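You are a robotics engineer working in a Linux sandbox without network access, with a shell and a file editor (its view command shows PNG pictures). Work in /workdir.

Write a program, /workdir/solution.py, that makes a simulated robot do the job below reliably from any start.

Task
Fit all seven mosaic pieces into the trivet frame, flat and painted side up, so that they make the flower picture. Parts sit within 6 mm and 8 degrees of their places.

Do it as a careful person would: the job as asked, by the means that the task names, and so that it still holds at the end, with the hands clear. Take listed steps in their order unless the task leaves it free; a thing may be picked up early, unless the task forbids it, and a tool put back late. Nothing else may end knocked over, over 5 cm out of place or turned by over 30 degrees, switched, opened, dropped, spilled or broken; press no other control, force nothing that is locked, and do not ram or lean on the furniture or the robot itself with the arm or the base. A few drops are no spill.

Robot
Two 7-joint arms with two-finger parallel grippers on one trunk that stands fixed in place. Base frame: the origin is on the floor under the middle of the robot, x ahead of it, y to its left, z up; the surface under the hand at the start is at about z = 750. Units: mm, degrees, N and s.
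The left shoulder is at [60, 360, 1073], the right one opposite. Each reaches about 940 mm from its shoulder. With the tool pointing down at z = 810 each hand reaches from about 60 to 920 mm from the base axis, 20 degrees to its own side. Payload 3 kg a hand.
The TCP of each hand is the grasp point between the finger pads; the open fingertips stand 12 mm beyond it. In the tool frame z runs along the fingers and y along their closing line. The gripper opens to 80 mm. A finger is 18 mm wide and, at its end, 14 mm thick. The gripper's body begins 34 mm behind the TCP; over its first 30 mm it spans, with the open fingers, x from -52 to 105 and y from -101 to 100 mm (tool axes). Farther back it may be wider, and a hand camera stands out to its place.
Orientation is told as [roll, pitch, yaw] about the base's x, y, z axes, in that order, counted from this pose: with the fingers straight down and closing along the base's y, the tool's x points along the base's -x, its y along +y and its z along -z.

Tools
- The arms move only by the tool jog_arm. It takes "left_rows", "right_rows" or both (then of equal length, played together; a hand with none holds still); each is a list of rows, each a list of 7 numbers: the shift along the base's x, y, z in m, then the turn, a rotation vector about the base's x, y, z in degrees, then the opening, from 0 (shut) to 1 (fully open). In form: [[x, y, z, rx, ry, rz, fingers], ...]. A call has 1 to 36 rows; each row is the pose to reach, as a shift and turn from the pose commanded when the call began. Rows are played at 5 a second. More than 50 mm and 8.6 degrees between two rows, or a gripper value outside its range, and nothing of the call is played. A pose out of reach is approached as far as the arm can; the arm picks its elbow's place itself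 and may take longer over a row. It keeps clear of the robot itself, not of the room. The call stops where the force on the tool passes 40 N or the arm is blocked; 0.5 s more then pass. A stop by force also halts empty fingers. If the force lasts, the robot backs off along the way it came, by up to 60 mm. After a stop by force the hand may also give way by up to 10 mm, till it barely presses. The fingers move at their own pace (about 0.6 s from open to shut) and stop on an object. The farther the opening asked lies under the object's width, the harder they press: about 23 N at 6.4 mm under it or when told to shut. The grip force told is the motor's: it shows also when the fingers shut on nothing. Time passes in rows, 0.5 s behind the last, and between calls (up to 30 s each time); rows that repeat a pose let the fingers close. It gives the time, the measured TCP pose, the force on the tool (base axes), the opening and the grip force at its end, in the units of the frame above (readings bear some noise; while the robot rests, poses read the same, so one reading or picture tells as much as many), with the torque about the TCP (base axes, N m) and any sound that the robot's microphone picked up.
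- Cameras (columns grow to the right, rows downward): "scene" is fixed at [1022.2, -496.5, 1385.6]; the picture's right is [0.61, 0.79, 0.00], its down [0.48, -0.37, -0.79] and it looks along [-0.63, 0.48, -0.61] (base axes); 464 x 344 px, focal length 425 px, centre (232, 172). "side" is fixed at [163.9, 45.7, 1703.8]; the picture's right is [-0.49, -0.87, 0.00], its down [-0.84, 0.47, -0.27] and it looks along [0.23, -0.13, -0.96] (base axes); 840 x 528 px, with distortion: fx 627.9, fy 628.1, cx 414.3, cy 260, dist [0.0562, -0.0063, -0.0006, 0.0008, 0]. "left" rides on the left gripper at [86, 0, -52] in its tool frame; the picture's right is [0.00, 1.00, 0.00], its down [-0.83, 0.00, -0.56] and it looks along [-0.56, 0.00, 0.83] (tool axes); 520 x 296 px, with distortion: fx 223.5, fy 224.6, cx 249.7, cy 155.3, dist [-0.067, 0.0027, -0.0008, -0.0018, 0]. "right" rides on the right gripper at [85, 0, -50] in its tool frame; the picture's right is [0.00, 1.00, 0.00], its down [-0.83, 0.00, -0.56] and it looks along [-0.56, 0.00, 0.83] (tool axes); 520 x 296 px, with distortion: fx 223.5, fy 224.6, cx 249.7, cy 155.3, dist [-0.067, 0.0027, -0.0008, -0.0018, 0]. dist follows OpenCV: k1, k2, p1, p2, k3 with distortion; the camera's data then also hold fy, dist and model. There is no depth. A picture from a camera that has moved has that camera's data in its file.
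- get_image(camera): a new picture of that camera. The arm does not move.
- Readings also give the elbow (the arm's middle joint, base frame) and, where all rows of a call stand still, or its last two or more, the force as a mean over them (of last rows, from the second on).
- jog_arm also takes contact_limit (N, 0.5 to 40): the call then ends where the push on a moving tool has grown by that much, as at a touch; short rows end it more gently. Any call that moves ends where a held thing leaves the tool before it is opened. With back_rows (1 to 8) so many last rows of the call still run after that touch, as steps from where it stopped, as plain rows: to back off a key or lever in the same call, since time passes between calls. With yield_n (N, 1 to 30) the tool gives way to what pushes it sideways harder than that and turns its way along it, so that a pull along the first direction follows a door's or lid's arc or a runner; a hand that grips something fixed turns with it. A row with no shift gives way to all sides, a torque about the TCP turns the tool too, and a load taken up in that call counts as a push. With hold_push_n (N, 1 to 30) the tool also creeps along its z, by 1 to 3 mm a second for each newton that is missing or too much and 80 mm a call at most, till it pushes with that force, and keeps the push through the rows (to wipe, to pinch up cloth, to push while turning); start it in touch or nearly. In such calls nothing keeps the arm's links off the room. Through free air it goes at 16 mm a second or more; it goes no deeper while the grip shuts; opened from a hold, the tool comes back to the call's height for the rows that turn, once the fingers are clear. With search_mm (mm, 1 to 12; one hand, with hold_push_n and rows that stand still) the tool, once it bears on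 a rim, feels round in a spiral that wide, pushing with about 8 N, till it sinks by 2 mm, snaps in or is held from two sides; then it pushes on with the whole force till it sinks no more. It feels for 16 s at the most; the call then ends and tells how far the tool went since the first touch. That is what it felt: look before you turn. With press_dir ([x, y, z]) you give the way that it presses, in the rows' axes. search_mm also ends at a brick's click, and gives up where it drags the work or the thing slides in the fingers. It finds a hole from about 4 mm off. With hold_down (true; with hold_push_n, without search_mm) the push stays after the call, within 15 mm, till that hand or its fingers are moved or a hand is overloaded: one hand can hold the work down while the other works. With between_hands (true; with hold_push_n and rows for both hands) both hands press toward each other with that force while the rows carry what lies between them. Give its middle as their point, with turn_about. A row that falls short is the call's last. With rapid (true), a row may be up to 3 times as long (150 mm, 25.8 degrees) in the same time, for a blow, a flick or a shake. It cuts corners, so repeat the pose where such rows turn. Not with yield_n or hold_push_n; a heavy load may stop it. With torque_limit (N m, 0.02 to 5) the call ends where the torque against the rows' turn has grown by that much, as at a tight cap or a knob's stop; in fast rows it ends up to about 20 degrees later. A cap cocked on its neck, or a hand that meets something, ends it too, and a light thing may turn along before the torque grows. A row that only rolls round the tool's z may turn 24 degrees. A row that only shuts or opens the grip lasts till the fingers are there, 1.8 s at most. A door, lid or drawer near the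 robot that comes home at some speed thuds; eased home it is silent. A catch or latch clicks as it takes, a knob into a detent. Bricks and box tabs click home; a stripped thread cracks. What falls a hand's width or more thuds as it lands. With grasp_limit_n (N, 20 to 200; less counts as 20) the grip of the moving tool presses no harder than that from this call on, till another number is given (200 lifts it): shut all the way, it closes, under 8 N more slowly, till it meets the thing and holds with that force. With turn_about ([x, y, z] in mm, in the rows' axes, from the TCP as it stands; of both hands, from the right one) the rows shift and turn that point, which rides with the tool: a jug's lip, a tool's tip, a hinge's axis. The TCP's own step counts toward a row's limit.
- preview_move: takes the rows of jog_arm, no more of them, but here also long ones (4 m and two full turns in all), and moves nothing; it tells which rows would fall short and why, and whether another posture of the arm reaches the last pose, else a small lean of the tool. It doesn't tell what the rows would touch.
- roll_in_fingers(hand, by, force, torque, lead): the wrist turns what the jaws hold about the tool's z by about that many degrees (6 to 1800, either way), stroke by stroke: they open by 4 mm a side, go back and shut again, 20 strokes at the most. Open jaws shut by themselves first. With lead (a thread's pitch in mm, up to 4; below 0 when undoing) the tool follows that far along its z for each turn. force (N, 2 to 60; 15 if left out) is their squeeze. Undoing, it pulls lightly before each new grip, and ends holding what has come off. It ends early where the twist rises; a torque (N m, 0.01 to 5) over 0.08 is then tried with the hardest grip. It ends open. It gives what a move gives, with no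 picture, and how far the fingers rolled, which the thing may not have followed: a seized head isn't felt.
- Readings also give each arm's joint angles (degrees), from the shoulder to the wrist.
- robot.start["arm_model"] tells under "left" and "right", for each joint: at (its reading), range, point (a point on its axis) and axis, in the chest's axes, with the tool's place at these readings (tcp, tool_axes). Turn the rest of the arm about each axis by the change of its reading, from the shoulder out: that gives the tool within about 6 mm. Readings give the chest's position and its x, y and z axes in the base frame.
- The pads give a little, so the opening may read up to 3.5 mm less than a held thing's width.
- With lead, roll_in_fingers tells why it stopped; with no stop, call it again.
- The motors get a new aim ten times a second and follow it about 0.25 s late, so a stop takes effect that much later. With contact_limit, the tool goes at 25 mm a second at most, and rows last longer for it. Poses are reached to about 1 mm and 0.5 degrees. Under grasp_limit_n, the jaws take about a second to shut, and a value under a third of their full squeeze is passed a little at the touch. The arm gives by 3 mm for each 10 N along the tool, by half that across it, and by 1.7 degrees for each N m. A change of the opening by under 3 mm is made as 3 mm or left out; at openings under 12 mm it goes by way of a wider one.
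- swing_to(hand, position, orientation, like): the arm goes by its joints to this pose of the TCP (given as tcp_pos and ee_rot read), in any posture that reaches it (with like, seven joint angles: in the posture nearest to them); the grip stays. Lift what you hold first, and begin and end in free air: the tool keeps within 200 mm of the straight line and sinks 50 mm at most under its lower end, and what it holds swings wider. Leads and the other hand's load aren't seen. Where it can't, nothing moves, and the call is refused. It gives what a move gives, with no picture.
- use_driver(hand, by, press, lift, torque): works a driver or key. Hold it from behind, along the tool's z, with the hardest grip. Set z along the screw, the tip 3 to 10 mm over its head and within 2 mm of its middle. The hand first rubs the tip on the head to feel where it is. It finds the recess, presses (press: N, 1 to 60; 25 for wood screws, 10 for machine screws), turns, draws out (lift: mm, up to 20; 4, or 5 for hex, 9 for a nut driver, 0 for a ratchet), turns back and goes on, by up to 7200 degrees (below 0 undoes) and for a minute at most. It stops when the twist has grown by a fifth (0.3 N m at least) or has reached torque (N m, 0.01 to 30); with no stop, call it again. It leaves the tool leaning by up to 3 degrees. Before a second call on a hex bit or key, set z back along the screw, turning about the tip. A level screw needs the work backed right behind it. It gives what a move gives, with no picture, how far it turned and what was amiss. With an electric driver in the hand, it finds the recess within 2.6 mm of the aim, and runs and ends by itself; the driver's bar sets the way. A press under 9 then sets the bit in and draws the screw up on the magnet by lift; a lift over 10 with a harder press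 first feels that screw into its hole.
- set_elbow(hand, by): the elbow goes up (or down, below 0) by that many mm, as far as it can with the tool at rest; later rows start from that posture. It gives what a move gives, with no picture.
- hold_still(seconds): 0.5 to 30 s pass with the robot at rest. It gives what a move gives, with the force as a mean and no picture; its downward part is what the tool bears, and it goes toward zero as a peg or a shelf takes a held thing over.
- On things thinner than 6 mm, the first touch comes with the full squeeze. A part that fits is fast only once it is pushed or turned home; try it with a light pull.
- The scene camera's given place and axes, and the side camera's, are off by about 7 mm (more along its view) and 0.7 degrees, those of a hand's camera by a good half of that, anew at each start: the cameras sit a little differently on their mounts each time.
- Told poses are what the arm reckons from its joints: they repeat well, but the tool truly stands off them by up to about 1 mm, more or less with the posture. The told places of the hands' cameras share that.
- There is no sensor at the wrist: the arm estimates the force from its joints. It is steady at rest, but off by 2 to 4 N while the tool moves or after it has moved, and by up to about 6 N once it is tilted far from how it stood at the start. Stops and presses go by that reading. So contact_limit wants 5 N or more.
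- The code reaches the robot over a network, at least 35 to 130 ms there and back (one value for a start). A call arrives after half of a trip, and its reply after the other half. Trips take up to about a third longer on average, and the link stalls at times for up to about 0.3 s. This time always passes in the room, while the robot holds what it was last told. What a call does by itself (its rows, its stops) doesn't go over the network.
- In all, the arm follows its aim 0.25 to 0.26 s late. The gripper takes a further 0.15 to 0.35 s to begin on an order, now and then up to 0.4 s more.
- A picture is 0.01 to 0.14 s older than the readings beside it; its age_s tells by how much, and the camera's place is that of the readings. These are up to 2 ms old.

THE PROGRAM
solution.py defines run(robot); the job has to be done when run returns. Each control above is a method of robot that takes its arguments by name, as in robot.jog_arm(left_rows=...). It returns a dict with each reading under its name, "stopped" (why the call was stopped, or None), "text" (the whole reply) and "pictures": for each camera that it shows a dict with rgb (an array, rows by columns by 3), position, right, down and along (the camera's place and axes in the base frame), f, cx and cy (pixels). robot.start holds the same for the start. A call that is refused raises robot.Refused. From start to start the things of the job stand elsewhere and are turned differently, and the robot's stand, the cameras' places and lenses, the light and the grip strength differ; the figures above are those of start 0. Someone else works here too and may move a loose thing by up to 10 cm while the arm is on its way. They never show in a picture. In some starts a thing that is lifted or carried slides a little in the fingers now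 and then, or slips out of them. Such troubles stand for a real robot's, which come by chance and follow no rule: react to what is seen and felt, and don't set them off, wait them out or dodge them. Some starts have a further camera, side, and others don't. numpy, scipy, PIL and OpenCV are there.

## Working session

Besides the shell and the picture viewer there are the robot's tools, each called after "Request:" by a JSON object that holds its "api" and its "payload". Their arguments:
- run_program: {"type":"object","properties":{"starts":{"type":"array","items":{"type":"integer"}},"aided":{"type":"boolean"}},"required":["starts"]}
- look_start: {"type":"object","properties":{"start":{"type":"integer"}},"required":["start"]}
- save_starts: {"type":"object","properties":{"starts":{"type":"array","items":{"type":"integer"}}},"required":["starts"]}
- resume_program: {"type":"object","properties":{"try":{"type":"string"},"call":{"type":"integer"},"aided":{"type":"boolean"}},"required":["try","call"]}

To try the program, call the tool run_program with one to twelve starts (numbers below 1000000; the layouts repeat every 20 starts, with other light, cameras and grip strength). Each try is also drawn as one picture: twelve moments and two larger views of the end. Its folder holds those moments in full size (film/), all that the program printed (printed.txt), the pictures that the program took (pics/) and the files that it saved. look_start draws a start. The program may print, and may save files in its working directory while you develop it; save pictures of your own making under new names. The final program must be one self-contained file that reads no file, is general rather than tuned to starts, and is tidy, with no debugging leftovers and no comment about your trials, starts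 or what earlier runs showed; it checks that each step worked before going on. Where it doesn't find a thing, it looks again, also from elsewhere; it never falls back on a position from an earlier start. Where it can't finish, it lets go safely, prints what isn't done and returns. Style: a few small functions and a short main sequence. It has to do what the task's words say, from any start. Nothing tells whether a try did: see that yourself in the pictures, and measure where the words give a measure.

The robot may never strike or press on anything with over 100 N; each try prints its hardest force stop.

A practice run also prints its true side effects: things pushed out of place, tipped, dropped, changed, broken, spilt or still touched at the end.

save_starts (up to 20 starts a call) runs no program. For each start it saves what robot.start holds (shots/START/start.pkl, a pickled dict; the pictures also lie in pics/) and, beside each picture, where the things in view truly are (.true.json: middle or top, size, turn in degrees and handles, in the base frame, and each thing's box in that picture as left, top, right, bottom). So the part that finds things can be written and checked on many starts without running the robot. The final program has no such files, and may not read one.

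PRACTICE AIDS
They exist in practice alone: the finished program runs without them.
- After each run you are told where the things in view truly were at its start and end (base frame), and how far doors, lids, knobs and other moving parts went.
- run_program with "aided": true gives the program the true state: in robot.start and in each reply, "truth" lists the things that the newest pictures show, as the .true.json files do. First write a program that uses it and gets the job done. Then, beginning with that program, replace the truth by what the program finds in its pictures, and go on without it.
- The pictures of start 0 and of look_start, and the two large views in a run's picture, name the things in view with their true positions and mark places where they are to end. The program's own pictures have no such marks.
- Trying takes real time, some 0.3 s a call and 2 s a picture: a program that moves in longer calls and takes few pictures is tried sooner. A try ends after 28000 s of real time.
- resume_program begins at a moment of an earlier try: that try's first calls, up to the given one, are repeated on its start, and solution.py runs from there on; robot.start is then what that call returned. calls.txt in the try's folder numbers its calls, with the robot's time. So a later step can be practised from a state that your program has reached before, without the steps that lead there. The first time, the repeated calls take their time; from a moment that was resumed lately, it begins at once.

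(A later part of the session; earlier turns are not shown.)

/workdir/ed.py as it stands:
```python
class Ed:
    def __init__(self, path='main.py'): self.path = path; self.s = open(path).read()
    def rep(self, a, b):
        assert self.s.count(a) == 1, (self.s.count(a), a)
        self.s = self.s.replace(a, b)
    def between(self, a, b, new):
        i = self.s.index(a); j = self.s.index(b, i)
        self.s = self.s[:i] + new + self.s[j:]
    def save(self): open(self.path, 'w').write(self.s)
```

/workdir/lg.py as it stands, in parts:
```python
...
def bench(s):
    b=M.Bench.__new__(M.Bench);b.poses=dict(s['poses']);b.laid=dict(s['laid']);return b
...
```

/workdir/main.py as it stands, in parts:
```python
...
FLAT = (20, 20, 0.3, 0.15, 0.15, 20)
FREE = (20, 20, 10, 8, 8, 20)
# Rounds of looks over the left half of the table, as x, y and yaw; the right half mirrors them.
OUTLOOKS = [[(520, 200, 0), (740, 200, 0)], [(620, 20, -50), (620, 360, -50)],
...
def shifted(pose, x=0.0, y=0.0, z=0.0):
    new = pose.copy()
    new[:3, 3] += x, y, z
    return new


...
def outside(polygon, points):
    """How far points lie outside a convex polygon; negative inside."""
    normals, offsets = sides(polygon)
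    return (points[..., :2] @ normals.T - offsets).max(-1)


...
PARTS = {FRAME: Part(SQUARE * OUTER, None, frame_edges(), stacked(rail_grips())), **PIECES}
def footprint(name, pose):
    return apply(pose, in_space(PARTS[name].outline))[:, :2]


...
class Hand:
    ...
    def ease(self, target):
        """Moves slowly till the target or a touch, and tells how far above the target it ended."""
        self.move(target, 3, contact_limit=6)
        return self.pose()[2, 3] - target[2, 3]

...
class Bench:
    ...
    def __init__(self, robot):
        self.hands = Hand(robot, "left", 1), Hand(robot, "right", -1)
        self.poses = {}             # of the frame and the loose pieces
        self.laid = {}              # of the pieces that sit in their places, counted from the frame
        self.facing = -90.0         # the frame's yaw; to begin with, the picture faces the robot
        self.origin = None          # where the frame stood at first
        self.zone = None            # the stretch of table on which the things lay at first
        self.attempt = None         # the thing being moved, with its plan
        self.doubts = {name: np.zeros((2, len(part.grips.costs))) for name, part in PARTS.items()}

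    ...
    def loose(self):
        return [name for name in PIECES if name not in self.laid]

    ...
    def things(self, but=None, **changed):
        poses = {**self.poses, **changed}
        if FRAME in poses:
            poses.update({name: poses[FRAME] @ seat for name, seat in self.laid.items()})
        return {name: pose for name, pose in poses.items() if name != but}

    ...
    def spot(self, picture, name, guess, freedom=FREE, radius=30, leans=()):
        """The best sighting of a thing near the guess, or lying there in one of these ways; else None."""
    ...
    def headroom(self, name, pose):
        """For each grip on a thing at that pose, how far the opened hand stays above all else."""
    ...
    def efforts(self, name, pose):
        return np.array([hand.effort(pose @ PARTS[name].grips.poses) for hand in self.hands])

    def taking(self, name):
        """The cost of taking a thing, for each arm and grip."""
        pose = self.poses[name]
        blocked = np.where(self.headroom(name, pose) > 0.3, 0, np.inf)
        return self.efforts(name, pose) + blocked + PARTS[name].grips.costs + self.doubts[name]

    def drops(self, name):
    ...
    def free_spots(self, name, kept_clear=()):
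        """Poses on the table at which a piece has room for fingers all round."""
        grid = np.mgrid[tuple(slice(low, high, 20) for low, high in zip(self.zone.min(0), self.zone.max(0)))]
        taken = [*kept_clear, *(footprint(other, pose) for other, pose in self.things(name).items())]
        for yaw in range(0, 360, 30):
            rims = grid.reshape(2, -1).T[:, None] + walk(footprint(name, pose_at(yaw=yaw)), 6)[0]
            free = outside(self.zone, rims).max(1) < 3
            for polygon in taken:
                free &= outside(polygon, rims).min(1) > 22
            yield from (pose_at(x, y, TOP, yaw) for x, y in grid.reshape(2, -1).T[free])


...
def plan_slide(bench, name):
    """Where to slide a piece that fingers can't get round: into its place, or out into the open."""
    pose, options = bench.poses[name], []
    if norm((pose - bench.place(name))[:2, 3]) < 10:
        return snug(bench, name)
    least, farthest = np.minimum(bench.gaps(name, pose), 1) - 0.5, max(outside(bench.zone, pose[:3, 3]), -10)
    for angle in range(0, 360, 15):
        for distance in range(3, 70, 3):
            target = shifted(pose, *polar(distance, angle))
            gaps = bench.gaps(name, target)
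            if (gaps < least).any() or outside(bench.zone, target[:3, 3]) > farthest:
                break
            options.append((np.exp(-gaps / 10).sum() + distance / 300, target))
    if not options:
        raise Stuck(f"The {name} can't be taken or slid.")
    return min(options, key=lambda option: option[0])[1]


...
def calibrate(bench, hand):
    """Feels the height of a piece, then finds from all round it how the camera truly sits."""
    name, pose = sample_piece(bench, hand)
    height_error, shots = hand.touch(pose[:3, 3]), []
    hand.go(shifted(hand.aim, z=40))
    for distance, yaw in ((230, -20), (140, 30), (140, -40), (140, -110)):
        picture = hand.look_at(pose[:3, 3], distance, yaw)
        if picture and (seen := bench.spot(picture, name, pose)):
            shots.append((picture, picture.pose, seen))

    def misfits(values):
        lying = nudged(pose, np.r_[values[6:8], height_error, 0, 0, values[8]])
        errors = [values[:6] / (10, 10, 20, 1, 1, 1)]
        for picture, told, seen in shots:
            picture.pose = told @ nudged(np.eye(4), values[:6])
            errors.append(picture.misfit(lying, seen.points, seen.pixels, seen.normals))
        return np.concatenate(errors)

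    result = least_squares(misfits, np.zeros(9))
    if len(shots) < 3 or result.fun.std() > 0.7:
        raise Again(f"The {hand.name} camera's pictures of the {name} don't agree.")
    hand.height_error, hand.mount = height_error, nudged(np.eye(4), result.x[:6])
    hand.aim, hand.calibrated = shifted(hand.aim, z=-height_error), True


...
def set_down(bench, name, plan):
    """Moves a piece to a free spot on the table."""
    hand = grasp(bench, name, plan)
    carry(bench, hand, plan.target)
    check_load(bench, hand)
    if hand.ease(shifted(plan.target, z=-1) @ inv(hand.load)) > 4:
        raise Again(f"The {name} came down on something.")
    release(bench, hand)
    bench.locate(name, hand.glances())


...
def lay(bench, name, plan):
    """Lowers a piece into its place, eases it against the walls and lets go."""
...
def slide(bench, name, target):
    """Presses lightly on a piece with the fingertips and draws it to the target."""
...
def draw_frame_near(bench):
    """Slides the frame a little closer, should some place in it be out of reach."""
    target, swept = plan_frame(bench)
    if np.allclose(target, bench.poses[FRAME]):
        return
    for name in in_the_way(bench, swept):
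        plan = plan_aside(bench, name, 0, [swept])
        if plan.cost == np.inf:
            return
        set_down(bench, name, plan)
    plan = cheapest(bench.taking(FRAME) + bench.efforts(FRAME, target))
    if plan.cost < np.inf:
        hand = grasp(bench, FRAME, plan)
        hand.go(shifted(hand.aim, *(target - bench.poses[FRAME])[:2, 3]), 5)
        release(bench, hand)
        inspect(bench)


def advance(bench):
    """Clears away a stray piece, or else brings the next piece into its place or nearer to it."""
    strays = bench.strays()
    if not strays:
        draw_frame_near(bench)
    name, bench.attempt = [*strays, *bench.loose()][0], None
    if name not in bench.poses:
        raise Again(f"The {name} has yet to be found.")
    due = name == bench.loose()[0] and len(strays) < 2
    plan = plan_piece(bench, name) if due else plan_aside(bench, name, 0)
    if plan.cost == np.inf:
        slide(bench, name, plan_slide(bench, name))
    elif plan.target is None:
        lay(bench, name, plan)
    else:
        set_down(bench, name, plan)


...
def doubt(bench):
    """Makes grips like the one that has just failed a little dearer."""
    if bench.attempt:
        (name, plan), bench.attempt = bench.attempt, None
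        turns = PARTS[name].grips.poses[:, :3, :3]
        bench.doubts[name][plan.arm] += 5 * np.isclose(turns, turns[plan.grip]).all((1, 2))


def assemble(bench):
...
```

```bash
cd /workdir; cat runs/016_start13/dbg.txt | cut -c1-190 | sed -n '20,260p'
```

```text
    pic6 stem          0.91/0.94 n294  (507.2,-39.0,758.8 yaw 74.5 tilt 0.1)
    pic6 flower centre 0.74/0.77 n227  (622.3,-198.2,762.4 yaw -6.6 tilt 0.7)
    pic7 trivet frame  0.66/0.66 n166  (823.1,-335.6,761.6 yaw -98.1 tilt 0.3)
    pic7 two dots      0.99/0.99 n338  (660.8,-123.9,759.6 yaw 101.3 tilt 0.4)
    pic7 three dots    0.75/0.71 n261  (659.2,-122.7,757.4 yaw -78.3 tilt 6.0)
    pic7 leaves        0.56/0.59 n165  (667.5,-136.0,797.3 yaw 105.6 tilt 19.3)
    pic7 flower centre 0.81/0.85 n250  (624.8,-197.1,762.0 yaw -7.0 tilt 2.8)
    [23] stop: stopped in row 17 (right hand): the force on the tool changed by as much as was asked; the [ 0.2  0.5  7.8  0.  -0.1  0. ] [-0.3, -0.4, 0.4] w 0.0
    [23] ease [ 0.2  0.5  7.8  0.  -0.1  0. ] F [-0.3, -0.4, 0.4] w 0.0
    pic8 two dots      1.00/1.00 n341 [ 2.  -0.1 -1.3 -1.7  1.1 -0. ] (662.8,-124.7,760.7 yaw 101.3 tilt 2.0)
    pic9 two dots      0.99/0.99 n339 [-0.6  5.7 -2.5 -1.3  1.1 -0.1] (660.2,-118.8,759.5 yaw 101.3 tilt 1.7)
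    pic10 two dots      0.99/0.99 n339 [ 4.5  0.4 -2.5 -0.7  0.4  0. ] (665.3,-124.2,759.5 yaw 101.4 tilt 0.8)
    pic11 two dots      0.99/1.00 n339 [11.4  3.6 -2.7  0.3 -0.5  0. ] (672.2,-121.0,759.3 yaw 101.4 tilt 0.6)
CALIB right -0.2 [2.43, 4.6, -1.16, -0.34, 0.7, 0.07]
    pic12 trivet frame  0.97/0.97 n243  (643.5,100.7,762.0 yaw 86.7 tilt 0.4)
    pic12 side petals   0.98/1.00 n345  (533.4,258.9,761.1 yaw 18.5 tilt 6.9)
    pic12 leaves        0.98/0.97 n291  (458.9,98.8,767.7 yaw -156.9 tilt 4.0)
    pic12 top petals    0.66/0.76 n202  (512.6,-39.7,749.4 yaw -108.3 tilt 25.2)
    pic12 stem          0.98/0.96 n315  (511.7,-31.9,761.9 yaw 74.1 tilt 0.7)
    pic13 trivet frame  1.00/1.00 n323  (643.0,102.7,760.8 yaw -3.5 tilt 0.4)
    pic13 two dots      0.77/0.79 n262  (663.9,334.2,782.1 yaw 130.4 tilt 8.7)
    pic13 three dots    0.88/0.99 n306  (662.7,340.8,764.8 yaw -51.5 tilt 1.0)
    pic13 side petals   0.61/0.57 n215  (729.6,263.4,773.1 yaw -159.7 tilt 26.1)
    pic13 top petals    0.90/0.97 n274  (731.8,262.0,769.6 yaw 114.5 tilt 5.7)
    pic13 stem          0.75/0.75 n242  (726.8,266.0,775.6 yaw -71.1 tilt 37.4)
    pic14 two dots      0.90/0.95 n306  (663.9,-118.9,766.7 yaw 101.7 tilt 0.5)
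    pic14 three dots    0.68/0.67 n237  (652.4,-121.0,779.5 yaw -78.5 tilt 4.1)
    pic14 top petals    0.60/0.62 n184  (504.1,-48.0,791.8 yaw -105.6 tilt 2.4)
    pic14 stem          0.91/0.94 n293  (512.8,-32.7,763.9 yaw 74.7 tilt 0.9)
    pic14 flower centre 0.72/0.73 n223  (628.4,-191.6,765.8 yaw -6.4 tilt 1.0)
    pic15 trivet frame  0.71/0.71 n170  (829.7,-330.1,761.9 yaw -8.1 tilt 0.1)
    pic15 two dots      1.00/1.00 n340  (666.6,-118.3,762.9 yaw 101.5 tilt 0.6)
    pic15 three dots    0.75/0.69 n262  (665.2,-117.4,762.8 yaw -77.8 tilt 8.9)
    pic15 flower centre 0.78/0.82 n241  (630.4,-191.8,763.8 yaw -7.0 tilt 1.3)
[42] SURVEY 
    trivet frame (643.0,102.7,762.0 yaw -93.5 tilt 0.0) 
    two dots (666.6,-118.1,762.0 yaw 101.5 tilt 0.0) 
    side petals (533.2,258.8,762.0 yaw 18.5 tilt 0.0) 
    leaves (458.9,98.8,767.7 yaw -156.9 tilt 4.0) 
    stem (511.6,-31.8,762.0 yaw 74.1 tilt 0.0) 
    three dots (662.7,342.1,762.0 yaw -51.5 tilt 0.0) 
    top petals (731.8,262.0,769.6 yaw 114.5 tilt 5.7) 
    flower centre (630.2,-191.7,762.0 yaw -7.0 tilt 0.0) []
[42] EXAMINE top petals
    pic16 top petals    0.95/0.92 n292 [ 0.3  1.6 -6.6  7.1  1.7  2.2] (732.1,263.5,763.0 yaw 116.7 tilt 1.6)
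    -> LOOSE [  42.   172.2   -7.     0.6    2.1 -149.8]
[45] EXAMINE leaves
    pic17 leaves        0.98/0.95 n289 [ 1.2 -1.9 -6.2 -3.4  1.1  0. ] (460.1,96.9,761.5 yaw -156.9 tilt 0.6)
    -> LOOSE [-164.9  -55.2   -8.5    0.5   -0.4  -63.4]
    pic18 trivet frame  1.00/1.00 n323 [ 0.7  0.3 -0.7 -0.1 -0.2 -0. ] (643.7,103.0,761.3 yaw -93.5 tilt 0.3)
    RIM [-0.2  0.6  0. ] [4.4 9.4 5.  8.4] (643.5,103.6,762.0 yaw -93.5 tilt 0.0) err [-0.5  0.6 -0.5]
    LAID strays []
[49] t=109.3 GRASP two dots left cost 5.3 w 63.3 grip (-2.6,2.2,6.5 yaw 50.0 tilt 0.0) to place
    pic19 two dots      1.00/1.00 n341 [-0.4  0.6 -0.6 -0.1  0.4 -0.4] (666.2,-117.5,761.4 yaw 101.1 tilt 0.4)
    [54] ease [ 0.3 -0.2  0.5 -0.  -0.2  0.1] F [-1.2, 1.6, -1.7] w 71.0
    width 62.5 29.1 yaw 151
    pic20 two dots      0.97/0.93 n316 [-0.2 -0.3  0.7 -0.1  0.   0.1] (684.0,143.2,790.5 yaw -93.4 tilt 0.3)
    follow [0. 0. 0.]
    entry [ 2.2 -2.2  0.   0.   0.  -0. ] gap 3.2
    [61] ease [-0.2 -0.4 -0.   0.2 -0.2  0. ] F [-0.6, -0.6, 1.0] w 62.2
    [62] ease [ 0.  -0.5 -0.4  0.2 -0.2  0. ] F [-2.1, -1.2, 0.3] w 62.5
    [63] ease [ 0.  -0.2  0.7  0.2 -0.2  0.1] F [-1.0, -0.8, 0.0] w 62.2
[65] EXAMINE two dots
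    pic21 two dots      0.99/0.99 n338 [ 0.2  0.6 -0.4 -0.2 -0.1 -0.1] (685.9,145.3,769.5 yaw -93.5 tilt 0.4)
    -> laid [1.5 1.5 0.  0.  0.  0. ]
    pic22 trivet frame  0.99/0.99 n333 [ 1.1  0.1 -1.3 -0.2 -0.1  0.1] (644.6,103.7,760.7 yaw -93.4 tilt 0.3)
    RIM [ 0.   0.6 -0.3] [4.1 8.1 5.9 7.3] (644.7,104.3,762.0 yaw -93.7 tilt 0.0) err [-0.3 -0.7 -0.7]
    pic22 two dots      1.00/1.00 n341 [-1.1 -0.9 -0.5 -0.   0.1  0.4] (686.1,145.0,769.5 yaw -93.3 tilt 0.1)
    LAID two d[-0.7  0.4  0.4] strays []
[69] t=142.9 GRASP three dots left cost 0.4 w 60.2 grip (3.6,-3.6,6.5 yaw 44.9 tilt 0.0) to place
    pic23 three dots    0.99/0.99 n346 [-1.5 -0.7 -0.1  0.1 -0.1  0.1] (661.1,341.4,761.9 yaw -51.3 tilt 0.1)
    [73] ease [ 0.3  0.1  0.2 -0.2 -0.  -0.3] F [-1.2, 0.5, 0.1] w 68.1
    width 59.2 29.2 yaw -6
    pic24 three dots    1.00/0.99 n328 [-0.  -0.2  0.2  0.1 -0.2 -0. ] (602.7,64.7,790.3 yaw -93.4 tilt 0.1)
    follow [ 1.   0.1 -0. ]
    entry [-2.2  2.2  0.   0.   0.  -0. ] gap 3.2
    [79] ease [ 0.3  0.2 -0.   0.1 -0.  -0.2] F [0.6, -1.2, 1.8] w 59.2
    [80] ease [ 0.3  0.  -0.3  0.1 -0.  -0.1] F [0.2, 0.1, 0.4] w 59.2
    [81] stop: stopped in row 2 (left hand): the force on the tool changed by as much as was asked; the c [ 0.  -0.1  0.9  0.1 -0.  -0.2] [0.9, -1.1, 1.9] w 59.2
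    [81] ease [ 0.  -0.1  0.9  0.1 -0.  -0.2] F [0.9, -1.1, 1.9] w 59.2
[83] EXAMINE three dots
    pic25 three dots    1.00/0.99 n348 [-0.   0.2 -0.4 -0.1 -0.2  0. ] (602.4,64.3,769.8 yaw -93.9 tilt 0.2)
    -> laid [-1.3 -1.   0.   0.   0.  -0.2]
    pic26 trivet frame  0.92/0.87 n671 [-0.9 -0.3 -0.7 -0.  -0.2  0.1] (644.8,104.2,761.3 yaw -93.6 tilt 0.2)
    RIM [-0.4 -0.8  0.1] [2.1 8.6 8.  7.2] (644.3,103.4,762.0 yaw -93.4 tilt 0.0) err [ 0.3 -1.6 -0.4]
    pic26 two dots      1.00/1.00 n341 [ 0.4  0.6 -0.2  0.   0.  -0.4] (685.9,144.8,769.8 yaw -93.5 tilt 0.0)
    pic26 three dots    0.99/0.98 n346 [ 0.7  1.3 -0.3 -0.  -0.  -0.3] (601.9,64.4,769.7 yaw -94.0 tilt 0.0)
    LAID two d[-1.3  0.8 -0.1] three[-0.3 -0.6 -0.5] strays []
[87] t=169.2 GRASP side petals left cost 1.5 w 44.1 grip (-4.9,0.0,6.5 yaw -90.0 tilt 0.0) to place
    pic27 side petals   1.00/1.00 n351 [-0.8  0.8  0.4  0.5 -0.3  0. ] (532.4,259.6,762.4 yaw 18.5 tilt 0.5)
    [91] ease [-0.3 -0.3 -0.1  0.   0.1 -0. ] F [-1.8, 0.2, -2.8] w 52.2
    width 43.3 29.2 yaw -71
    pic28 side petals   0.93/0.81 n306 [-0.7  0.4 -0.6  0.6  0.7 -0.3] (666.9,54.1,788.7 yaw -93.6 tilt 0.7)
    follow [-0.1  0.5 -0.1]
    entry [-1.5 -0.6  0.   0.   0.  -0. ] gap 1.6
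    [97] ease [-0.1 -0.3  0.1 -0.  -0.1 -0. ] F [-1.3, 1.2, 0.5] w 43.3
    [98] ease [-0.2  0.7  0.1  0.1 -0.  -0. ] F [-3.0, 2.8, 0.6] w 43.3
    [99] ease [ 0.5 -0.4  0.7 -0.  -0.  -0. ] F [-2.9, 1.8, 1.1] w 43.3
[101] EXAMINE side petals
    pic29 side petals   0.91/0.90 n319 [ 1.7  0.   1.4 -0.7 -1.   0.2] (670.4,52.4,771.3 yaw -93.4 tilt 1.2)
    -> laid [ 3.3 -1.6  0.   0.   0.   0.1]
    pic30 trivet frame  0.89/0.83 n634 [ 1.3 -2.  -1.   0.2  0.4  0.1] (645.6,101.9,761.0 yaw -93.4 tilt 0.4)
    RIM [-0.1  1.  -0.3] [2.2 9.6 5.2 7. ] (645.4,102.9,762.0 yaw -93.7 tilt 0.0) err [-0.6 -0.1 -0.7]
    pic30 two dots      0.99/0.99 n339 [-0.2 -1.  -0.7 -0.   0.1  0.2] (687.0,143.1,769.3 yaw -93.5 tilt 0.1)
    pic30 three dots    1.00/0.99 n340 [ 0.5 -1.1 -0.3  0.  -0.   0.4] (603.4,63.0,769.7 yaw -93.8 tilt 0.0)
    pic30 side petals   0.95/0.91 n336 [-2.3  0.7 -0.7  0.   0.1  0.1] (669.2,52.1,769.3 yaw -93.5 tilt 0.1)
    LAID two d[-0.2  0.6  0.2] three[ 0.8  0.  -0.1] side [0.8 1.  0.2] strays []
[105] t=195.3 GRASP leaves left cost 0.4 w 43.9 grip (4.6,0.0,6.5 yaw 90.0 tilt 0.0) to place
    pic31 leaves        0.96/0.93 n285 [-0.3 -0.5  0.9  0.3 -0.1  0.1] (459.8,96.4,762.4 yaw -156.8 tilt 0.8)
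    [109] ease [-0.  -0.  -0.1  0.2 -0.  -0. ] F [-0.6, -1.7, 1.2] w 52.2
    width 42.9 28.8 yaw -67
    pic32 leaves        0.87/0.73 n233 [ 0.1  0.  -0.2 -0.6 -0.2 -0.1] (627.7,152.5,789.5 yaw -93.8 tilt 0.8)
    follow [ 0.2 -0.4 -0.1]
    entry [ 1.7  0.6  0.   0.   0.  -0.1] gap 1.7
    [115] ease [ 0.5  0.1  0.1  0.  -0.   0.1] F [-0.5, -0.6, -1.1] w 42.9
    [116] ease [ 0.3 -0.8 -0.  -0.1 -0.   0. ] F [1.0, -2.1, -1.4] w 42.9
    [117] ease [-0.2 -0.1  0.9  0.  -0.   0. ] F [1.6, -3.2, 0.0] w 42.9
[119] EXAMINE leaves
    pic33 leaves        0.98/0.97 n291 [-0.8  0.2  0.6  1.1  0.5  0.1] (625.7,153.3,770.8 yaw -93.6 tilt 1.2)
    -> laid [-2.1  1.3  0.   0.   0.   0.2]
    pic34 trivet frame  0.86/0.80 n886 [-0.4  1.2 -0.8 -0.1 -0.6 -0. ] (645.2,103.8,761.2 yaw -93.8 tilt 0.6)
    RIM [ 0.1 -1.   0. ] [1.5 7.5 5.2 7.2] (645.3,102.8,762.0 yaw -93.8 tilt 0.0) err [ 0.3 -1.2 -0.8]
    pic34 two dots      1.00/1.00 n323 [-0.3  1.  -0.1  0.  -0.  -0.1] (686.7,143.9,769.9 yaw -93.7 tilt 0.0)
    pic34 three dots    0.99/0.96 n344 [-0.3  1.1 -0.6  0.1 -0.1 -0.1] (602.9,64.0,769.4 yaw -93.9 tilt 0.1)
    pic34 side petals   0.95/0.88 n334 [-0.3  1.2 -0.2 -0.   0.  -0.3] (668.7,53.1,769.8 yaw -93.9 tilt 0.0)
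    pic34 leaves        0.98/0.97 n289 [ 1.3 -0.1 -0.2 -0.  -0.  -0.1] (626.7,153.4,769.8 yaw -93.7 tilt 0.0)
    LAID two d[-1.2  0.3  0.1] three[-0.3 -0.3 -0.2] side [-0.4  0.6 -0.1] leave[-1.2 -0.9  0.1] strays []
[123] t=223.0 GRASP top petals left cost 7.9 w 41.7 grip (-0.2,-1.8,6.5 yaw 172.9 tilt 0.0) to place
    pic35 top petals    0.96/0.90 n294 [ 0.2 -0.2 -0.8 -2.   0.3 -0.7] (732.2,263.3,762.2 yaw 115.9 tilt 0.5)
    [127] stop: stopped in row 5 (left hand): the force on the tool changed by as much as was asked; the c [ 0.7 -0.4  6.8  0.1 -0.6  0.3] [-0.9, -0.2, -0.9] w 50.0
    [127] ease [ 0.7 -0.4  6.8  0.1 -0.6  0.3] F [-0.9, -0.2, -0.9] w 50.0
!!! The fingers met something beside the top petals.
    pic36 trivet frame  0.85/0.84 n841  (645.2,100.9,762.6 yaw -93.7 tilt 0.3)
    pic36 top petals    0.92/1.00 n233  (735.5,261.4,762.4 yaw 110.9 tilt 8.3)
    pic36 stem          0.97/0.96 n312  (512.0,-32.2,761.9 yaw 74.1 tilt 0.8)
    pic36 flower centre 0.53/0.65 n44  (702.1,143.5,759.7 yaw -40.4 tilt 8.8)
    pic37 trivet frame  0.93/0.85 n1303  (644.8,102.8,761.2 yaw -93.8 tilt 0.4)
    pic37 top petals    0.93/0.97 n285  (732.1,261.9,768.2 yaw 114.2 tilt 6.7)
    pic37 stem          0.66/0.65 n171  (727.6,266.2,772.2 yaw -70.4 tilt 36.7)
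    pic38 top petals    0.60/0.62 n183  (504.6,-47.3,790.2 yaw -105.5 tilt 2.0)
    pic38 stem          0.90/0.93 n292  (512.9,-32.8,763.8 yaw 74.6 tilt 0.9)
    pic38 flower centre 0.73/0.77 n226  (629.1,-191.7,764.8 yaw -6.7 tilt 0.2)
    pic39 flower centre 0.80/0.83 n246  (630.4,-191.7,763.2 yaw -6.9 tilt 1.4)
[139] SURVEY 
    trivet frame (644.8,102.8,762.0 yaw -93.8 tilt 0.0) 
    stem (511.9,-32.0,762.0 yaw 74.1 tilt 0.0) 
    flower centre (630.3,-191.6,762.0 yaw -6.9 tilt 0.0) 
    top petals (735.5,261.4,762.4 yaw 110.9 tilt 8.3) ['two dots', 'three dots', 'side petals', 'leaves']
[139] EXAMINE top petals
    pic40 top petals    0.95/0.93 n291 [-3.5  2.2  0.6  4.5  7.7  5.9] (732.0,263.5,763.0 yaw 116.7 tilt 1.5)
    -> LOOSE [  40.2  172.4   -7.     0.5    2.  -149.5]
    pic41 trivet frame  0.98/0.96 n1395 [ 0.6 -0.2 -0.3 -0.  -0.2 -0. ] (645.4,102.6,761.7 yaw -93.8 tilt 0.2)
    RIM [0.1 1.  0. ] [2.1 7.9 4.9 7.8] (645.4,103.6,762.0 yaw -93.8 tilt 0.0) err [ 0.4 -0.4 -0.8]
    pic41 two dots      1.00/1.00 n333 [-0.2 -1.   0.1  0.  -0.   0.1] (686.6,143.7,770.1 yaw -93.7 tilt 0.0)
    pic41 three dots    0.98/0.94 n341 [-0.1 -1.  -0.4  0.1 -0.1 -0. ] (602.9,63.9,769.6 yaw -94.0 tilt 0.1)
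    pic41 side petals   0.97/0.93 n337 [-0.1 -1.  -0.  -0.   0.   0.1] (668.6,53.0,770.0 yaw -93.8 tilt 0.0)
    pic41 leaves        0.99/0.99 n294 [-0.1 -1.1 -0.1  0.  -0.1 -0. ] (626.7,153.2,769.9 yaw -93.7 tilt 0.1)
    LAID two d[-0.2  0.2  0.1] three[ 0.7 -0.3 -0.2] side [ 0.6  0.6 -0. ] leave[-0.1 -1.   0.1] strays []
[144] t=267.4 GRASP top petals left cost 12.9 w 41.7 grip (-0.2,-1.8,6.5 yaw 172.9 tilt 0.0) to place
    pic42 top petals    0.95/0.89 n291 [ 0.4 -0.1 -1.  -1.9  0.3 -0.8] (732.4,263.4,762.0 yaw 115.9 tilt 0.4)
    [148] stop: stopped in row 5 (left hand): the force on the tool changed by as much as was asked; the c [ 1.6  0.2  7.1  0.4 -0.5  0. ] [0.5, -3.3, 2.5] w 50.0
    [148] ease [ 1.6  0.2  7.1  0.4 -0.5  0. ] F [0.5, -3.3, 2.5] w 50.0
!!! The fingers met something beside the top petals.
    pic43 trivet frame  0.87/0.87 n873  (645.0,102.0,762.6 yaw -93.8 tilt 0.2)
    pic43 top petals    0.94/1.00 n238  (737.1,261.8,760.6 yaw 113.0 tilt 7.3)
    pic43 stem          0.97/0.98 n312  (511.8,-32.0,761.8 yaw 74.1 tilt 0.6)
    pic43 flower centre 0.58/0.67 n44  (697.4,143.6,761.5 yaw -37.7 tilt 4.7)
    pic44 trivet frame  0.91/0.83 n1311  (645.2,103.7,761.4 yaw -93.8 tilt 0.3)
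    pic44 top petals    0.92/0.95 n280  (732.3,261.8,768.5 yaw 114.5 tilt 6.0)
    pic44 stem          0.71/0.69 n178  (728.1,266.5,770.8 yaw -70.4 tilt 36.8)
    pic45 top petals    0.60/0.62 n184  (504.9,-46.5,788.5 yaw -105.4 tilt 1.9)
    pic45 stem          0.91/0.93 n293  (512.9,-32.5,763.5 yaw 74.6 tilt 1.1)
    pic45 flower centre 0.72/0.79 n223  (628.1,-191.7,766.1 yaw -6.7 tilt 0.8)
    pic46 flower centre 0.81/0.86 n248  (630.5,-191.5,764.0 yaw -6.9 tilt 1.4)
[160] SURVEY 
    trivet frame (645.0,102.0,762.0 yaw -93.8 tilt 0.0) 
    stem (511.7,-31.8,762.0 yaw 74.1 tilt 0.0) 
    flower centre (630.2,-191.4,762.0 yaw -6.9 tilt 0.0) 
    top petals (735.6,261.5,762.0 yaw 113.0 tilt 0.0) ['two dots', 'three dots', 'side petals', 'leaves']
    pic47 trivet frame  0.97/0.94 n1391 [ 0.1  1.5  0.2 -0.1 -0.1  0.4] (645.1,103.5,762.2 yaw -93.4 tilt 0.1)
    RIM [-0.3 -1.2  0.3] [1.2 5.8 5.8 5.6] (644.8,102.3,762.0 yaw -93.1 tilt 0.0) err [-0.2 -1.7 -0.1]
    pic47 two dots      1.00/1.00 n341 [ 0.5  1.   0.1  0.  -0.  -0.2] (685.9,143.9,770.1 yaw -93.1 tilt 0.0)
    pic47 three dots    0.99/0.96 n344 [ 0.   1.3 -0.  -0.  -0.  -0.3] (602.8,63.4,770.0 yaw -93.5 tilt 0.0)
    pic47 side petals   0.95/0.90 n334 [ 0.   1.   0.1 -0.1 -0.  -0.1] (668.6,52.9,770.1 yaw -93.2 tilt 0.1)
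    pic47 leaves        0.98/0.95 n289 [ 0.5  1.3  0.   0.  -0.  -0.2] (625.9,153.0,770.0 yaw -93.3 tilt 0.0)
    LAID two d[-1.2  0.6 -0. ] three[-0.6 -0.4 -0.4] side [-0.3  0.6 -0.1] leave[-1.4 -0.6 -0.1] strays []
[162] t=303.3 GRASP top petals left cost 18.0 w 41.7 grip (-0.2,-1.8,6.5 yaw 172.9 tilt 0.0) to place
    pic48 top petals    0.94/0.86 n289 [-3.2  1.6  0.  -0.4  0.3  2.9] (732.4,263.0,762.0 yaw 116.0 tilt 0.5)
    [167] stop: stopped in row 5 (left hand): the force on the tool changed by as much as was asked; the c [ 1.1  0.2  7.3  0.3  0.  -0.3] [-2.4, -1.2, 1.4] w 50.0
    [167] ease [ 1.1  0.2  7.3  0.3  0.  -0.3] F [-2.4, -1.2, 1.4] w 50.0
!!! The fingers met something beside the top petals.
    pic49 trivet frame  0.90/0.90 n885  (645.1,100.8,762.6 yaw -93.5 tilt 0.3)
    pic49 top petals    0.91/1.00 n229  (735.5,261.4,762.6 yaw 112.2 tilt 7.4)
    pic49 stem          0.95/0.95 n307  (512.0,-32.0,761.9 yaw 74.2 tilt 0.7)
    pic49 flower centre 0.55/0.65 n46  (695.2,145.2,766.6 yaw -39.7 tilt 6.6)
    pic50 trivet frame  0.94/0.88 n1108  (644.7,102.7,761.2 yaw -93.6 tilt 0.2)
    pic50 top petals    0.93/0.96 n285  (732.2,262.1,767.6 yaw 114.6 tilt 5.8)
    pic50 stem          0.67/0.64 n174  (727.7,266.6,771.4 yaw -70.5 tilt 36.8)
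    pic51 top petals    0.60/0.61 n183  (504.9,-47.0,789.2 yaw -105.4 tilt 1.2)
    pic51 stem          0.91/0.94 n295  (513.0,-32.7,763.7 yaw 74.6 tilt 0.8)
    pic51 flower centre 0.71/0.75 n220  (628.7,-191.8,765.2 yaw -6.6 tilt 0.7)
    pic52 flower centre 0.81/0.85 n249  (630.3,-191.6,763.3 yaw -6.9 tilt 1.3)
[179] SURVEY 
    trivet frame (644.7,102.7,762.0 yaw -93.6 tilt 0.0) 
    stem (512.0,-31.9,762.0 yaw 74.2 tilt 0.0) 
    flower centre (630.1,-191.6,762.0 yaw -6.9 tilt 0.0) 
    top petals (736.1,261.5,762.0 yaw 112.2 tilt 0.0) ['two dots', 'three dots', 'side petals', 'leaves']
    pic53 trivet frame  0.96/0.93 n1381 [ 0.2 -0.6 -0.1 -0.1 -0.1  0.5] (644.8,102.0,761.9 yaw -93.1 tilt 0.1)
    RIM [0. 0. 0.] [1.3 6.  5.8 5.7] (644.8,102.0,762.0 yaw -93.1 tilt 0.0) err [-0.2 -2.  -0.1]
    pic53 two dots      0.99/0.99 n338 [-0.1 -0.   0.1  0.  -0.  -0.1] (685.9,143.7,770.1 yaw -93.2 tilt 0.0)
    pic53 three dots    0.99/0.96 n344 [-0.  -0.  -0.1 -0.  -0.   0. ] (602.9,63.1,769.9 yaw -93.5 tilt 0.0)
    pic53 side petals   0.95/0.90 n334 [-0.   0.   0.1 -0.1  0.   0. ] (668.6,52.6,770.1 yaw -93.2 tilt 0.1)
    pic53 leaves        0.96/0.95 n285 [-0. -0.  0.  0. -0.  0.] (625.9,152.7,770.0 yaw -93.2 tilt 0.0)
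    LAID two d[-1.2  0.5 -0.1] three[-0.6 -0.4 -0.4] side [-0.3  0.5 -0.1] leave[-1.4 -0.6 -0.1] strays []
[181] t=343.1 GRASP top petals left cost 18.5 w 57.3 grip (-5.6,3.4,6.5 yaw -121.7 tilt 0.0) to (713.9,237.7,762.0 yaw 0.0 tilt 0.0)
    pic54 top petals    0.98/0.98 n299 [-4.4  2.2  1.3  1.3  0.5  4.7] (731.8,263.7,763.3 yaw 116.8 tilt 1.4)
    [186] ease [-0.1 -0.2 -0.1 -0.  -0.1  0.1] F [-1.9, 2.0, -0.8] w 65.1
    width 56.2 29.1 yaw -5
    pic55 top petals    0.95/0.99 n276 [-1.  -1.3 -1.4 -0.5  1.4 -0.7] (712.7,236.6,789.0 yaw -0.6 tilt 1.5)
    [191] ease [-0.   0.1  1.  -0.  -0.1 -0. ] F [-0.8, -1.7, 3.0] w 56.2
    pic56 top petals    0.95/0.91 n292 [ 0.4  0.5 -0.1 -0.4 -0.1  0.1] (714.3,238.3,762.0 yaw 0.1 tilt 0.5)
    pic57 trivet frame  0.98/0.97 n1410 [ 0.2  0.4 -0.4 -0.1  0.2 -0.5] (645.0,102.4,761.6 yaw -93.6 tilt 0.3)
    RIM [-0.2 -0.2 -0.3] [1.7 8.9 6.1 7.2] (644.8,102.2,762.0 yaw -93.8 tilt 0.0) err [-0.2 -1.8 -0.8]
    pic57 two dots      1.00/1.00 n341 [ 0.1  0.4 -0.6 -0.1  0.1  0.3] (686.5,143.7,769.4 yaw -93.7 tilt 0.1)
    pic57 three dots    0.98/0.96 n343 [ 0.4 -0.   0.  -0.   0.   0.4] (602.8,63.9,770.0 yaw -93.9 tilt 0.0)
    pic57 side petals   0.97/0.93 n341 [ 0.5  0.3 -0.4 -0.   0.1  0.4] (668.5,52.8,769.6 yaw -93.6 tilt 0.1)
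    pic57 leaves        0.99/0.99 n293 [ 0.   0.1 -0.3 -0.  -0.   0.2] (626.6,153.2,769.7 yaw -93.8 tilt 0.0)
    LAID two d[-1.6  0.6  0.2] three[-0.6  0.  -0. ] side [-0.7  1.   0.3] leave[-1.5 -0.6  0. ] strays []
[196] t=371.3 GRASP top petals left cost 4.5 w 41.8 grip (0.0,-3.1,6.5 yaw 0.0 tilt 0.0) to place
    pic58 top petals    0.93/0.90 n285 [ 0.   0.3  0.3  1.6  0.4 -0. ] (714.3,238.6,762.2 yaw 0.1 tilt 1.1)
    [201] ease [-0.3 -0.3  0.2 -0.  -0.1 -0.2] F [-1.1, 0.0, 1.3] w 50.0
    width 40.3 28.6 yaw 0
    pic59 top petals    0.95/0.85 n262 [-0.6 -0.2 -0.2 -0.3  0.9 -0.3] (691.1,90.4,790.2 yaw -93.9 tilt 1.0)
    follow [-0.1  0.5 -0. ]
    entry [-1.4 -1.   0.   0.   0.   0.3] gap 1.6
    [207] ease [ 0.2  0.7 -0.5  0.2  0.1 -0.2] F [2.5, -1.4, 1.6] w 40.3
    [208] ease [-0.6 -0.3 -0.4  0.2  0.1  0.1] F [0.2, -1.8, 1.3] w 40.3
    [209] ease [-0.2 -0.5  0.8  0.   0.1  0.1] F [-0.1, -3.6, 3.6] w 40.3
[211] EXAMINE top petals
    pic60 top petals    0.91/0.85 n278 [ 0.3  0.8  0.3  0.7 -1.4  0.3] (693.0,91.3,770.4 yaw -93.5 tilt 1.5)
    -> laid [1.3 0.2 0.  0.  0.  0.3]
```

```bash
cd /workdir; sed -n '1,42p' runs/016_start10/dbg.txt | cut -c1-170; grep -E "RIM|follow|->" runs/016_start10/dbg.txt | cut -c1-170; grep LAID runs/016_start10/dbg.txt | tail -1
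```

```text
    pic0 two dots      0.81/0.82 n276  (663.6,263.8,773.2 yaw 11.4 tilt 6.0)
    pic0 three dots    1.00/0.99 n348  (665.6,266.1,769.3 yaw -168.3 tilt 0.0)
    pic0 side petals   0.97/0.94 n342  (652.3,159.3,768.2 yaw 9.5 tilt 1.8)
    pic0 leaves        0.74/0.64 n219  (655.4,154.4,764.4 yaw -171.3 tilt 3.6)
    pic0 top petals    0.62/0.56 n189  (647.5,159.7,772.1 yaw -81.6 tilt 7.0)
    pic0 stem          0.64/0.55 n207  (655.3,157.1,764.0 yaw 107.0 tilt 16.3)
    pic0 flower centre 0.79/0.94 n242  (574.1,9.0,770.2 yaw -20.1 tilt 0.9)
    pic1 trivet frame  0.98/0.98 n316  (741.3,-7.9,764.1 yaw -76.7 tilt 0.4)
    pic1 two dots      0.92/0.82 n314  (744.2,175.3,769.7 yaw -55.8 tilt 0.2)
    pic1 three dots    0.99/0.99 n347  (665.9,268.1,769.5 yaw -168.0 tilt 1.1)
    pic1 side petals   1.00/1.00 n351  (652.3,161.1,771.5 yaw 8.6 tilt 4.7)
    pic1 leaves        0.68/0.56 n200  (652.0,163.1,774.6 yaw -171.5 tilt 8.2)
    pic1 top petals    0.94/0.98 n287  (749.9,294.2,775.2 yaw 64.3 tilt 4.1)
    pic1 stem          0.74/0.73 n240  (748.6,296.4,785.0 yaw -117.0 tilt 23.7)
    [7] stop: stopped in row 16 (left hand): the force on the tool changed by as much as was asked; the  [ 0.  -0.2  7.9 -0.1  0.1  0. ] [0.0, -0.3, 1.7] w 0.0
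    [7] ease [ 0.  -0.2  7.9 -0.1  0.1  0. ] F [0.0, -0.3, 1.7] w 0.0
    pic2 side petals   1.00/1.00 n351 [ 2.5  0.3  5.5  2.4 -3.8  0.6] (654.8,161.4,767.5 yaw 9.2 tilt 4.5)
    pic3 side petals   0.99/0.99 n350 [ 1.5 -4.1  5.1  0.1 -0.2  0.2] (653.7,157.1,767.1 yaw 8.8 tilt 0.3)
    pic4 side petals   1.00/0.99 n351 [4.9 1.3 5.6 0.7 0.  0.4] (657.1,162.4,767.6 yaw 9.0 tilt 0.7)
    pic5 side petals   1.00/1.00 n352 [10.8 -0.6  5.4  0.5 -0.4  0.3] (663.0,160.5,767.4 yaw 8.8 tilt 0.6)
CALIB left -0.1 [-2.56, 2.28, 6.5, -0.38, -0.04, -0.63]
    pic6 side petals   0.59/0.63 n209  (642.2,-179.2,771.1 yaw 175.6 tilt 15.5)
    pic6 leaves        0.98/0.96 n171  (603.3,-351.1,761.9 yaw -85.0 tilt 1.7)
    pic6 top petals    0.61/0.72 n186  (635.6,-190.3,776.5 yaw 79.9 tilt 4.9)
    pic6 stem          0.95/0.96 n306  (639.4,-188.0,769.5 yaw -97.4 tilt 0.2)
    pic6 flower centre 0.90/0.89 n276  (583.7,1.3,767.8 yaw -20.4 tilt 1.0)
    pic7 trivet frame  0.88/0.88 n282  (751.5,-9.9,762.3 yaw -167.7 tilt 1.3)
    pic7 side petals   0.64/0.75 n226  (600.2,-352.1,754.2 yaw 101.0 tilt 24.0)
    pic7 leaves        0.97/0.94 n285  (601.2,-347.6,761.8 yaw -85.1 tilt 0.5)
    pic7 top petals    0.64/0.74 n195  (640.9,-189.3,758.0 yaw 81.5 tilt 9.2)
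    pic7 stem          0.98/0.95 n316  (640.9,-185.5,765.8 yaw -97.3 tilt 3.6)
    [23] stop: stopped in row 16 (right hand): the force on the tool changed by as much as was asked; the [-0.3  0.5  8.  -0.1  0.   0. ] [-0.1, -1.2, 2.5] w 0.0
    [23] ease [-0.3  0.5  8.  -0.1  0.   0. ] F [-0.1, -1.2, 2.5] w 0.0
    pic8 leaves        0.85/0.85 n252 [  4.8   1.9 -12.3 -23.9 -15.6  -4.6] (608.0,-349.1,749.7 yaw -89.7 tilt 28.5)
    pic9 leaves        1.00/0.99 n295 [-2.3  4.3  3.1  0.7  0.7  0.1] (600.9,-346.7,765.1 yaw -84.9 tilt 1.0)
    pic10 leaves        0.99/0.98 n293 [1.4 2.3 3.4 1.1 0.4 0.2] (604.6,-348.7,765.4 yaw -84.8 tilt 1.2)
    pic11 leaves        1.00/0.99 n295 [4.9 5.  2.7 0.5 0.6 0.2] (608.1,-346.0,764.7 yaw -84.9 tilt 0.8)
!!! The right camera's pictures of the leaves don't agree.
    pic12 leaves        0.96/0.94 n173  (601.3,-349.0,764.9 yaw -85.1 tilt 0.3)
    pic12 top petals    0.67/0.75 n204  (623.5,-189.0,793.1 yaw 81.0 tilt 8.1)
    pic12 stem          0.95/0.94 n308  (638.9,-187.9,769.1 yaw -97.0 tilt 0.8)
    pic12 flower centre 0.91/0.89 n281  (583.1,1.1,767.4 yaw -20.2 tilt 0.8)
    -> LOOSE [-40.6 299.5  -7.7   0.2   0.9 141.1]
    -> LOOSE [-165.7   15.8   -8.2   -0.2   -0.1   56.7]
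    RIM [ 0.1 -0.4  0. ] [10.7 14.9  6.5  5.7] (748.8,-8.9,762.0 yaw -76.3 tilt 0.0) err [0.8 0.1 0.7]
    RIM [0.3 0.3 0. ] [11.4  9.5  6.6  4.4] (718.2,-8.2,762.0 yaw -75.8 tilt 0.0) err [0.2 0.8 0.2]
    follow [0. 0. 0.]
    -> laid [ 0.3  1.3  0.   0.   0.  -0.1]
    RIM [0. 0. 0.] [10.9  8.7  6.1  3.6] (718.1,-7.4,762.0 yaw -75.9 tilt 0.0) err [0.1 0.6 0.1]
    follow [0.4 0.3 0. ]
    -> laid [-1.2 -1.1  0.   0.   0.  -0.2]
    RIM [-0.4 -0.1 -0.3] [7.9 8.4 6.5 4.9] (717.8,-8.5,762.0 yaw -75.9 tilt 0.0) err [-0.2 -0.5  0.1]
    follow [0. 0. 0.]
    -> laid [ 0.7 -0.6  0.   0.   0.  -0.2]
    RIM [0.4 0.1 0. ] [2.  9.  7.7 2.8] (718.6,-8.5,762.0 yaw -76.8 tilt 0.0) err [ 0.6  0.5 -0.8]
    follow [ 0.3 -1.4  0. ]
    -> laid [-2.5  1.6  0.   0.   0.  -0. ]
    RIM [-0.7  0.2 -0.3] [1.9 8.3 6.8 4.2] (717.9,-8.8,762.0 yaw -76.7 tilt 0.0) err [-0.1  0.2 -0.7]
    follow [0. 0. 0.]
    -> laid [1.4 0.  0.  0.  0.  0.2]
    RIM [ 0.2 -0.1  0. ] [1.8 9.  6.1 5.3] (719.3,-8.9,762.0 yaw -76.0 tilt 0.0) err [0.3 0.1 0. ]
    follow [0. 0. 0.]
    -> laid [-0.9  0.5  0.   0.   0.  -0.8]
    RIM [0.1 0.6 0. ] [5.1 8.5 4.6 2. ] (718.5,-9.3,762.0 yaw -76.8 tilt 0.0) err [ 0.5 -0.3 -0.8]
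    follow [-0.4  1.   0.7]
    -> laid [ 0.4  0.2  0.   0.   0.  -0.6]
    RIM [-0.   0.2  0.3] [2.7 9.4 5.2 4.6] (718.0,-8.0,762.0 yaw -75.5 tilt 0.0) err [0.  1.  0.5]
    LAID two d[-0.1  0.7 -0.1] three[ 0.4 -0.5 -0.3] side [ 0.5 -0.2  0.4] leave[-0.4 -0.5 -0.4] top p[ 1.   0.3 -0.6] stem[ 0.3 -0.7 -0.3] flowe[-0.   0.2 -1. ] strays []
```

```bash
cd /workdir; python - <<'EOF'
from ed import Ed
e = Ed()
e.rep('''FREE = (20, 20, 10, 8, 8, 20)
''', '''LEVEL = (20, 20, 10, 0.3, 0.3, 20)
FREE = (20, 20, 10, 8, 8, 20)
''')
e.rep("bench.spot(picture, name, pose)):", "bench.spot(picture, name, pose, LEVEL)):")
e.rep('''        blocked = np.where(self.headroom(name, pose) > 0.3, 0, np.inf)
        return self.efforts(name, pose) + blocked + PARTS[name].grips.costs + self.doubts[name]
''', '''        costs = self.efforts(name, pose) + PARTS[name].grips.costs + self.doubts[name]
        return np.where((self.headroom(name, pose) > 0.3) & (self.doubts[name] < 20), costs, np.inf)
''')
e.rep('''        self.attempt = None         # the thing being moved, with its plan
''', '''        self.shunned = []           # spots in it where something unseen stands
        self.attempt = None         # the thing being moved, with its plan
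''')
e.rep('''        taken = [*kept_clear, *(footprint(other, pose) for other, pose in self.things(name).items())]
''', '''        taken = [footprint(other, pose) for other, pose in self.things(name).items()] + self.shunned
''')
e.rep("            for polygon in taken:\n", "            for polygon in [*taken, *kept_clear]:\n")
e.rep('''    if hand.ease(shifted(plan.target, z=-1) @ inv(hand.load)) > 4:
''', '''    if hand.ease(shifted(plan.target, z=-1) @ inv(hand.load)) > 4:
        bench.shunned.append(footprint(name, plan.target))
''')
e.rep('''    if plan.cost == np.inf:
        slide(bench, name, plan_slide(bench, name))
    elif plan.target is None:
        lay(bench, name, plan)
    else:
        set_down(bench, name, plan)
''', '''    if plan.cost == np.inf:
        slide(bench, name, plan_slide(bench, name))
    elif plan.target is None:
        lay(bench, name, plan)
    else:
        set_down(bench, name, plan)
    bench.attempt, bench.doubts[name][:] = None, 0
''')
e.rep('''    name, bench.attempt = [*strays, *bench.loose()][0], None
''', '''    name = [*strays, *bench.loose()][0]
''')
e.rep('''        turns = PARTS[name].grips.poses[:, :3, :3]
        bench.doubts[name][plan.arm] += 5 * np.isclose(turns, turns[plan.grip]).all((1, 2))
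''', '''        turns = PARTS[name].grips.poses[:, :3, :3]
        bench.doubts[name] += 8 * (np.abs(turns[:, :, 1] @ turns[plan.grip, :, 1]) > 0.99)
        bench.doubts[name][plan.arm] += 4 * np.isclose(turns, turns[plan.grip]).all((1, 2))
''')
e.rep('''    """Makes grips like the one that has just failed a little dearer."""''', '''    """Makes grips like the one that has just failed dearer; a second failure rules them out."""''')
e.rep('''            options.append((np.exp(-gaps / 10).sum() + distance / 300, target))
''', '''            inside = -outside(bench.zone, footprint(name, target)).max()
            options.append((np.exp(-np.r_[gaps, inside] / 10).sum() + distance / 300, target))
''')
e.save()
EOF
cat main.py debug.txt > solution.py
```

```text
(no output)
```

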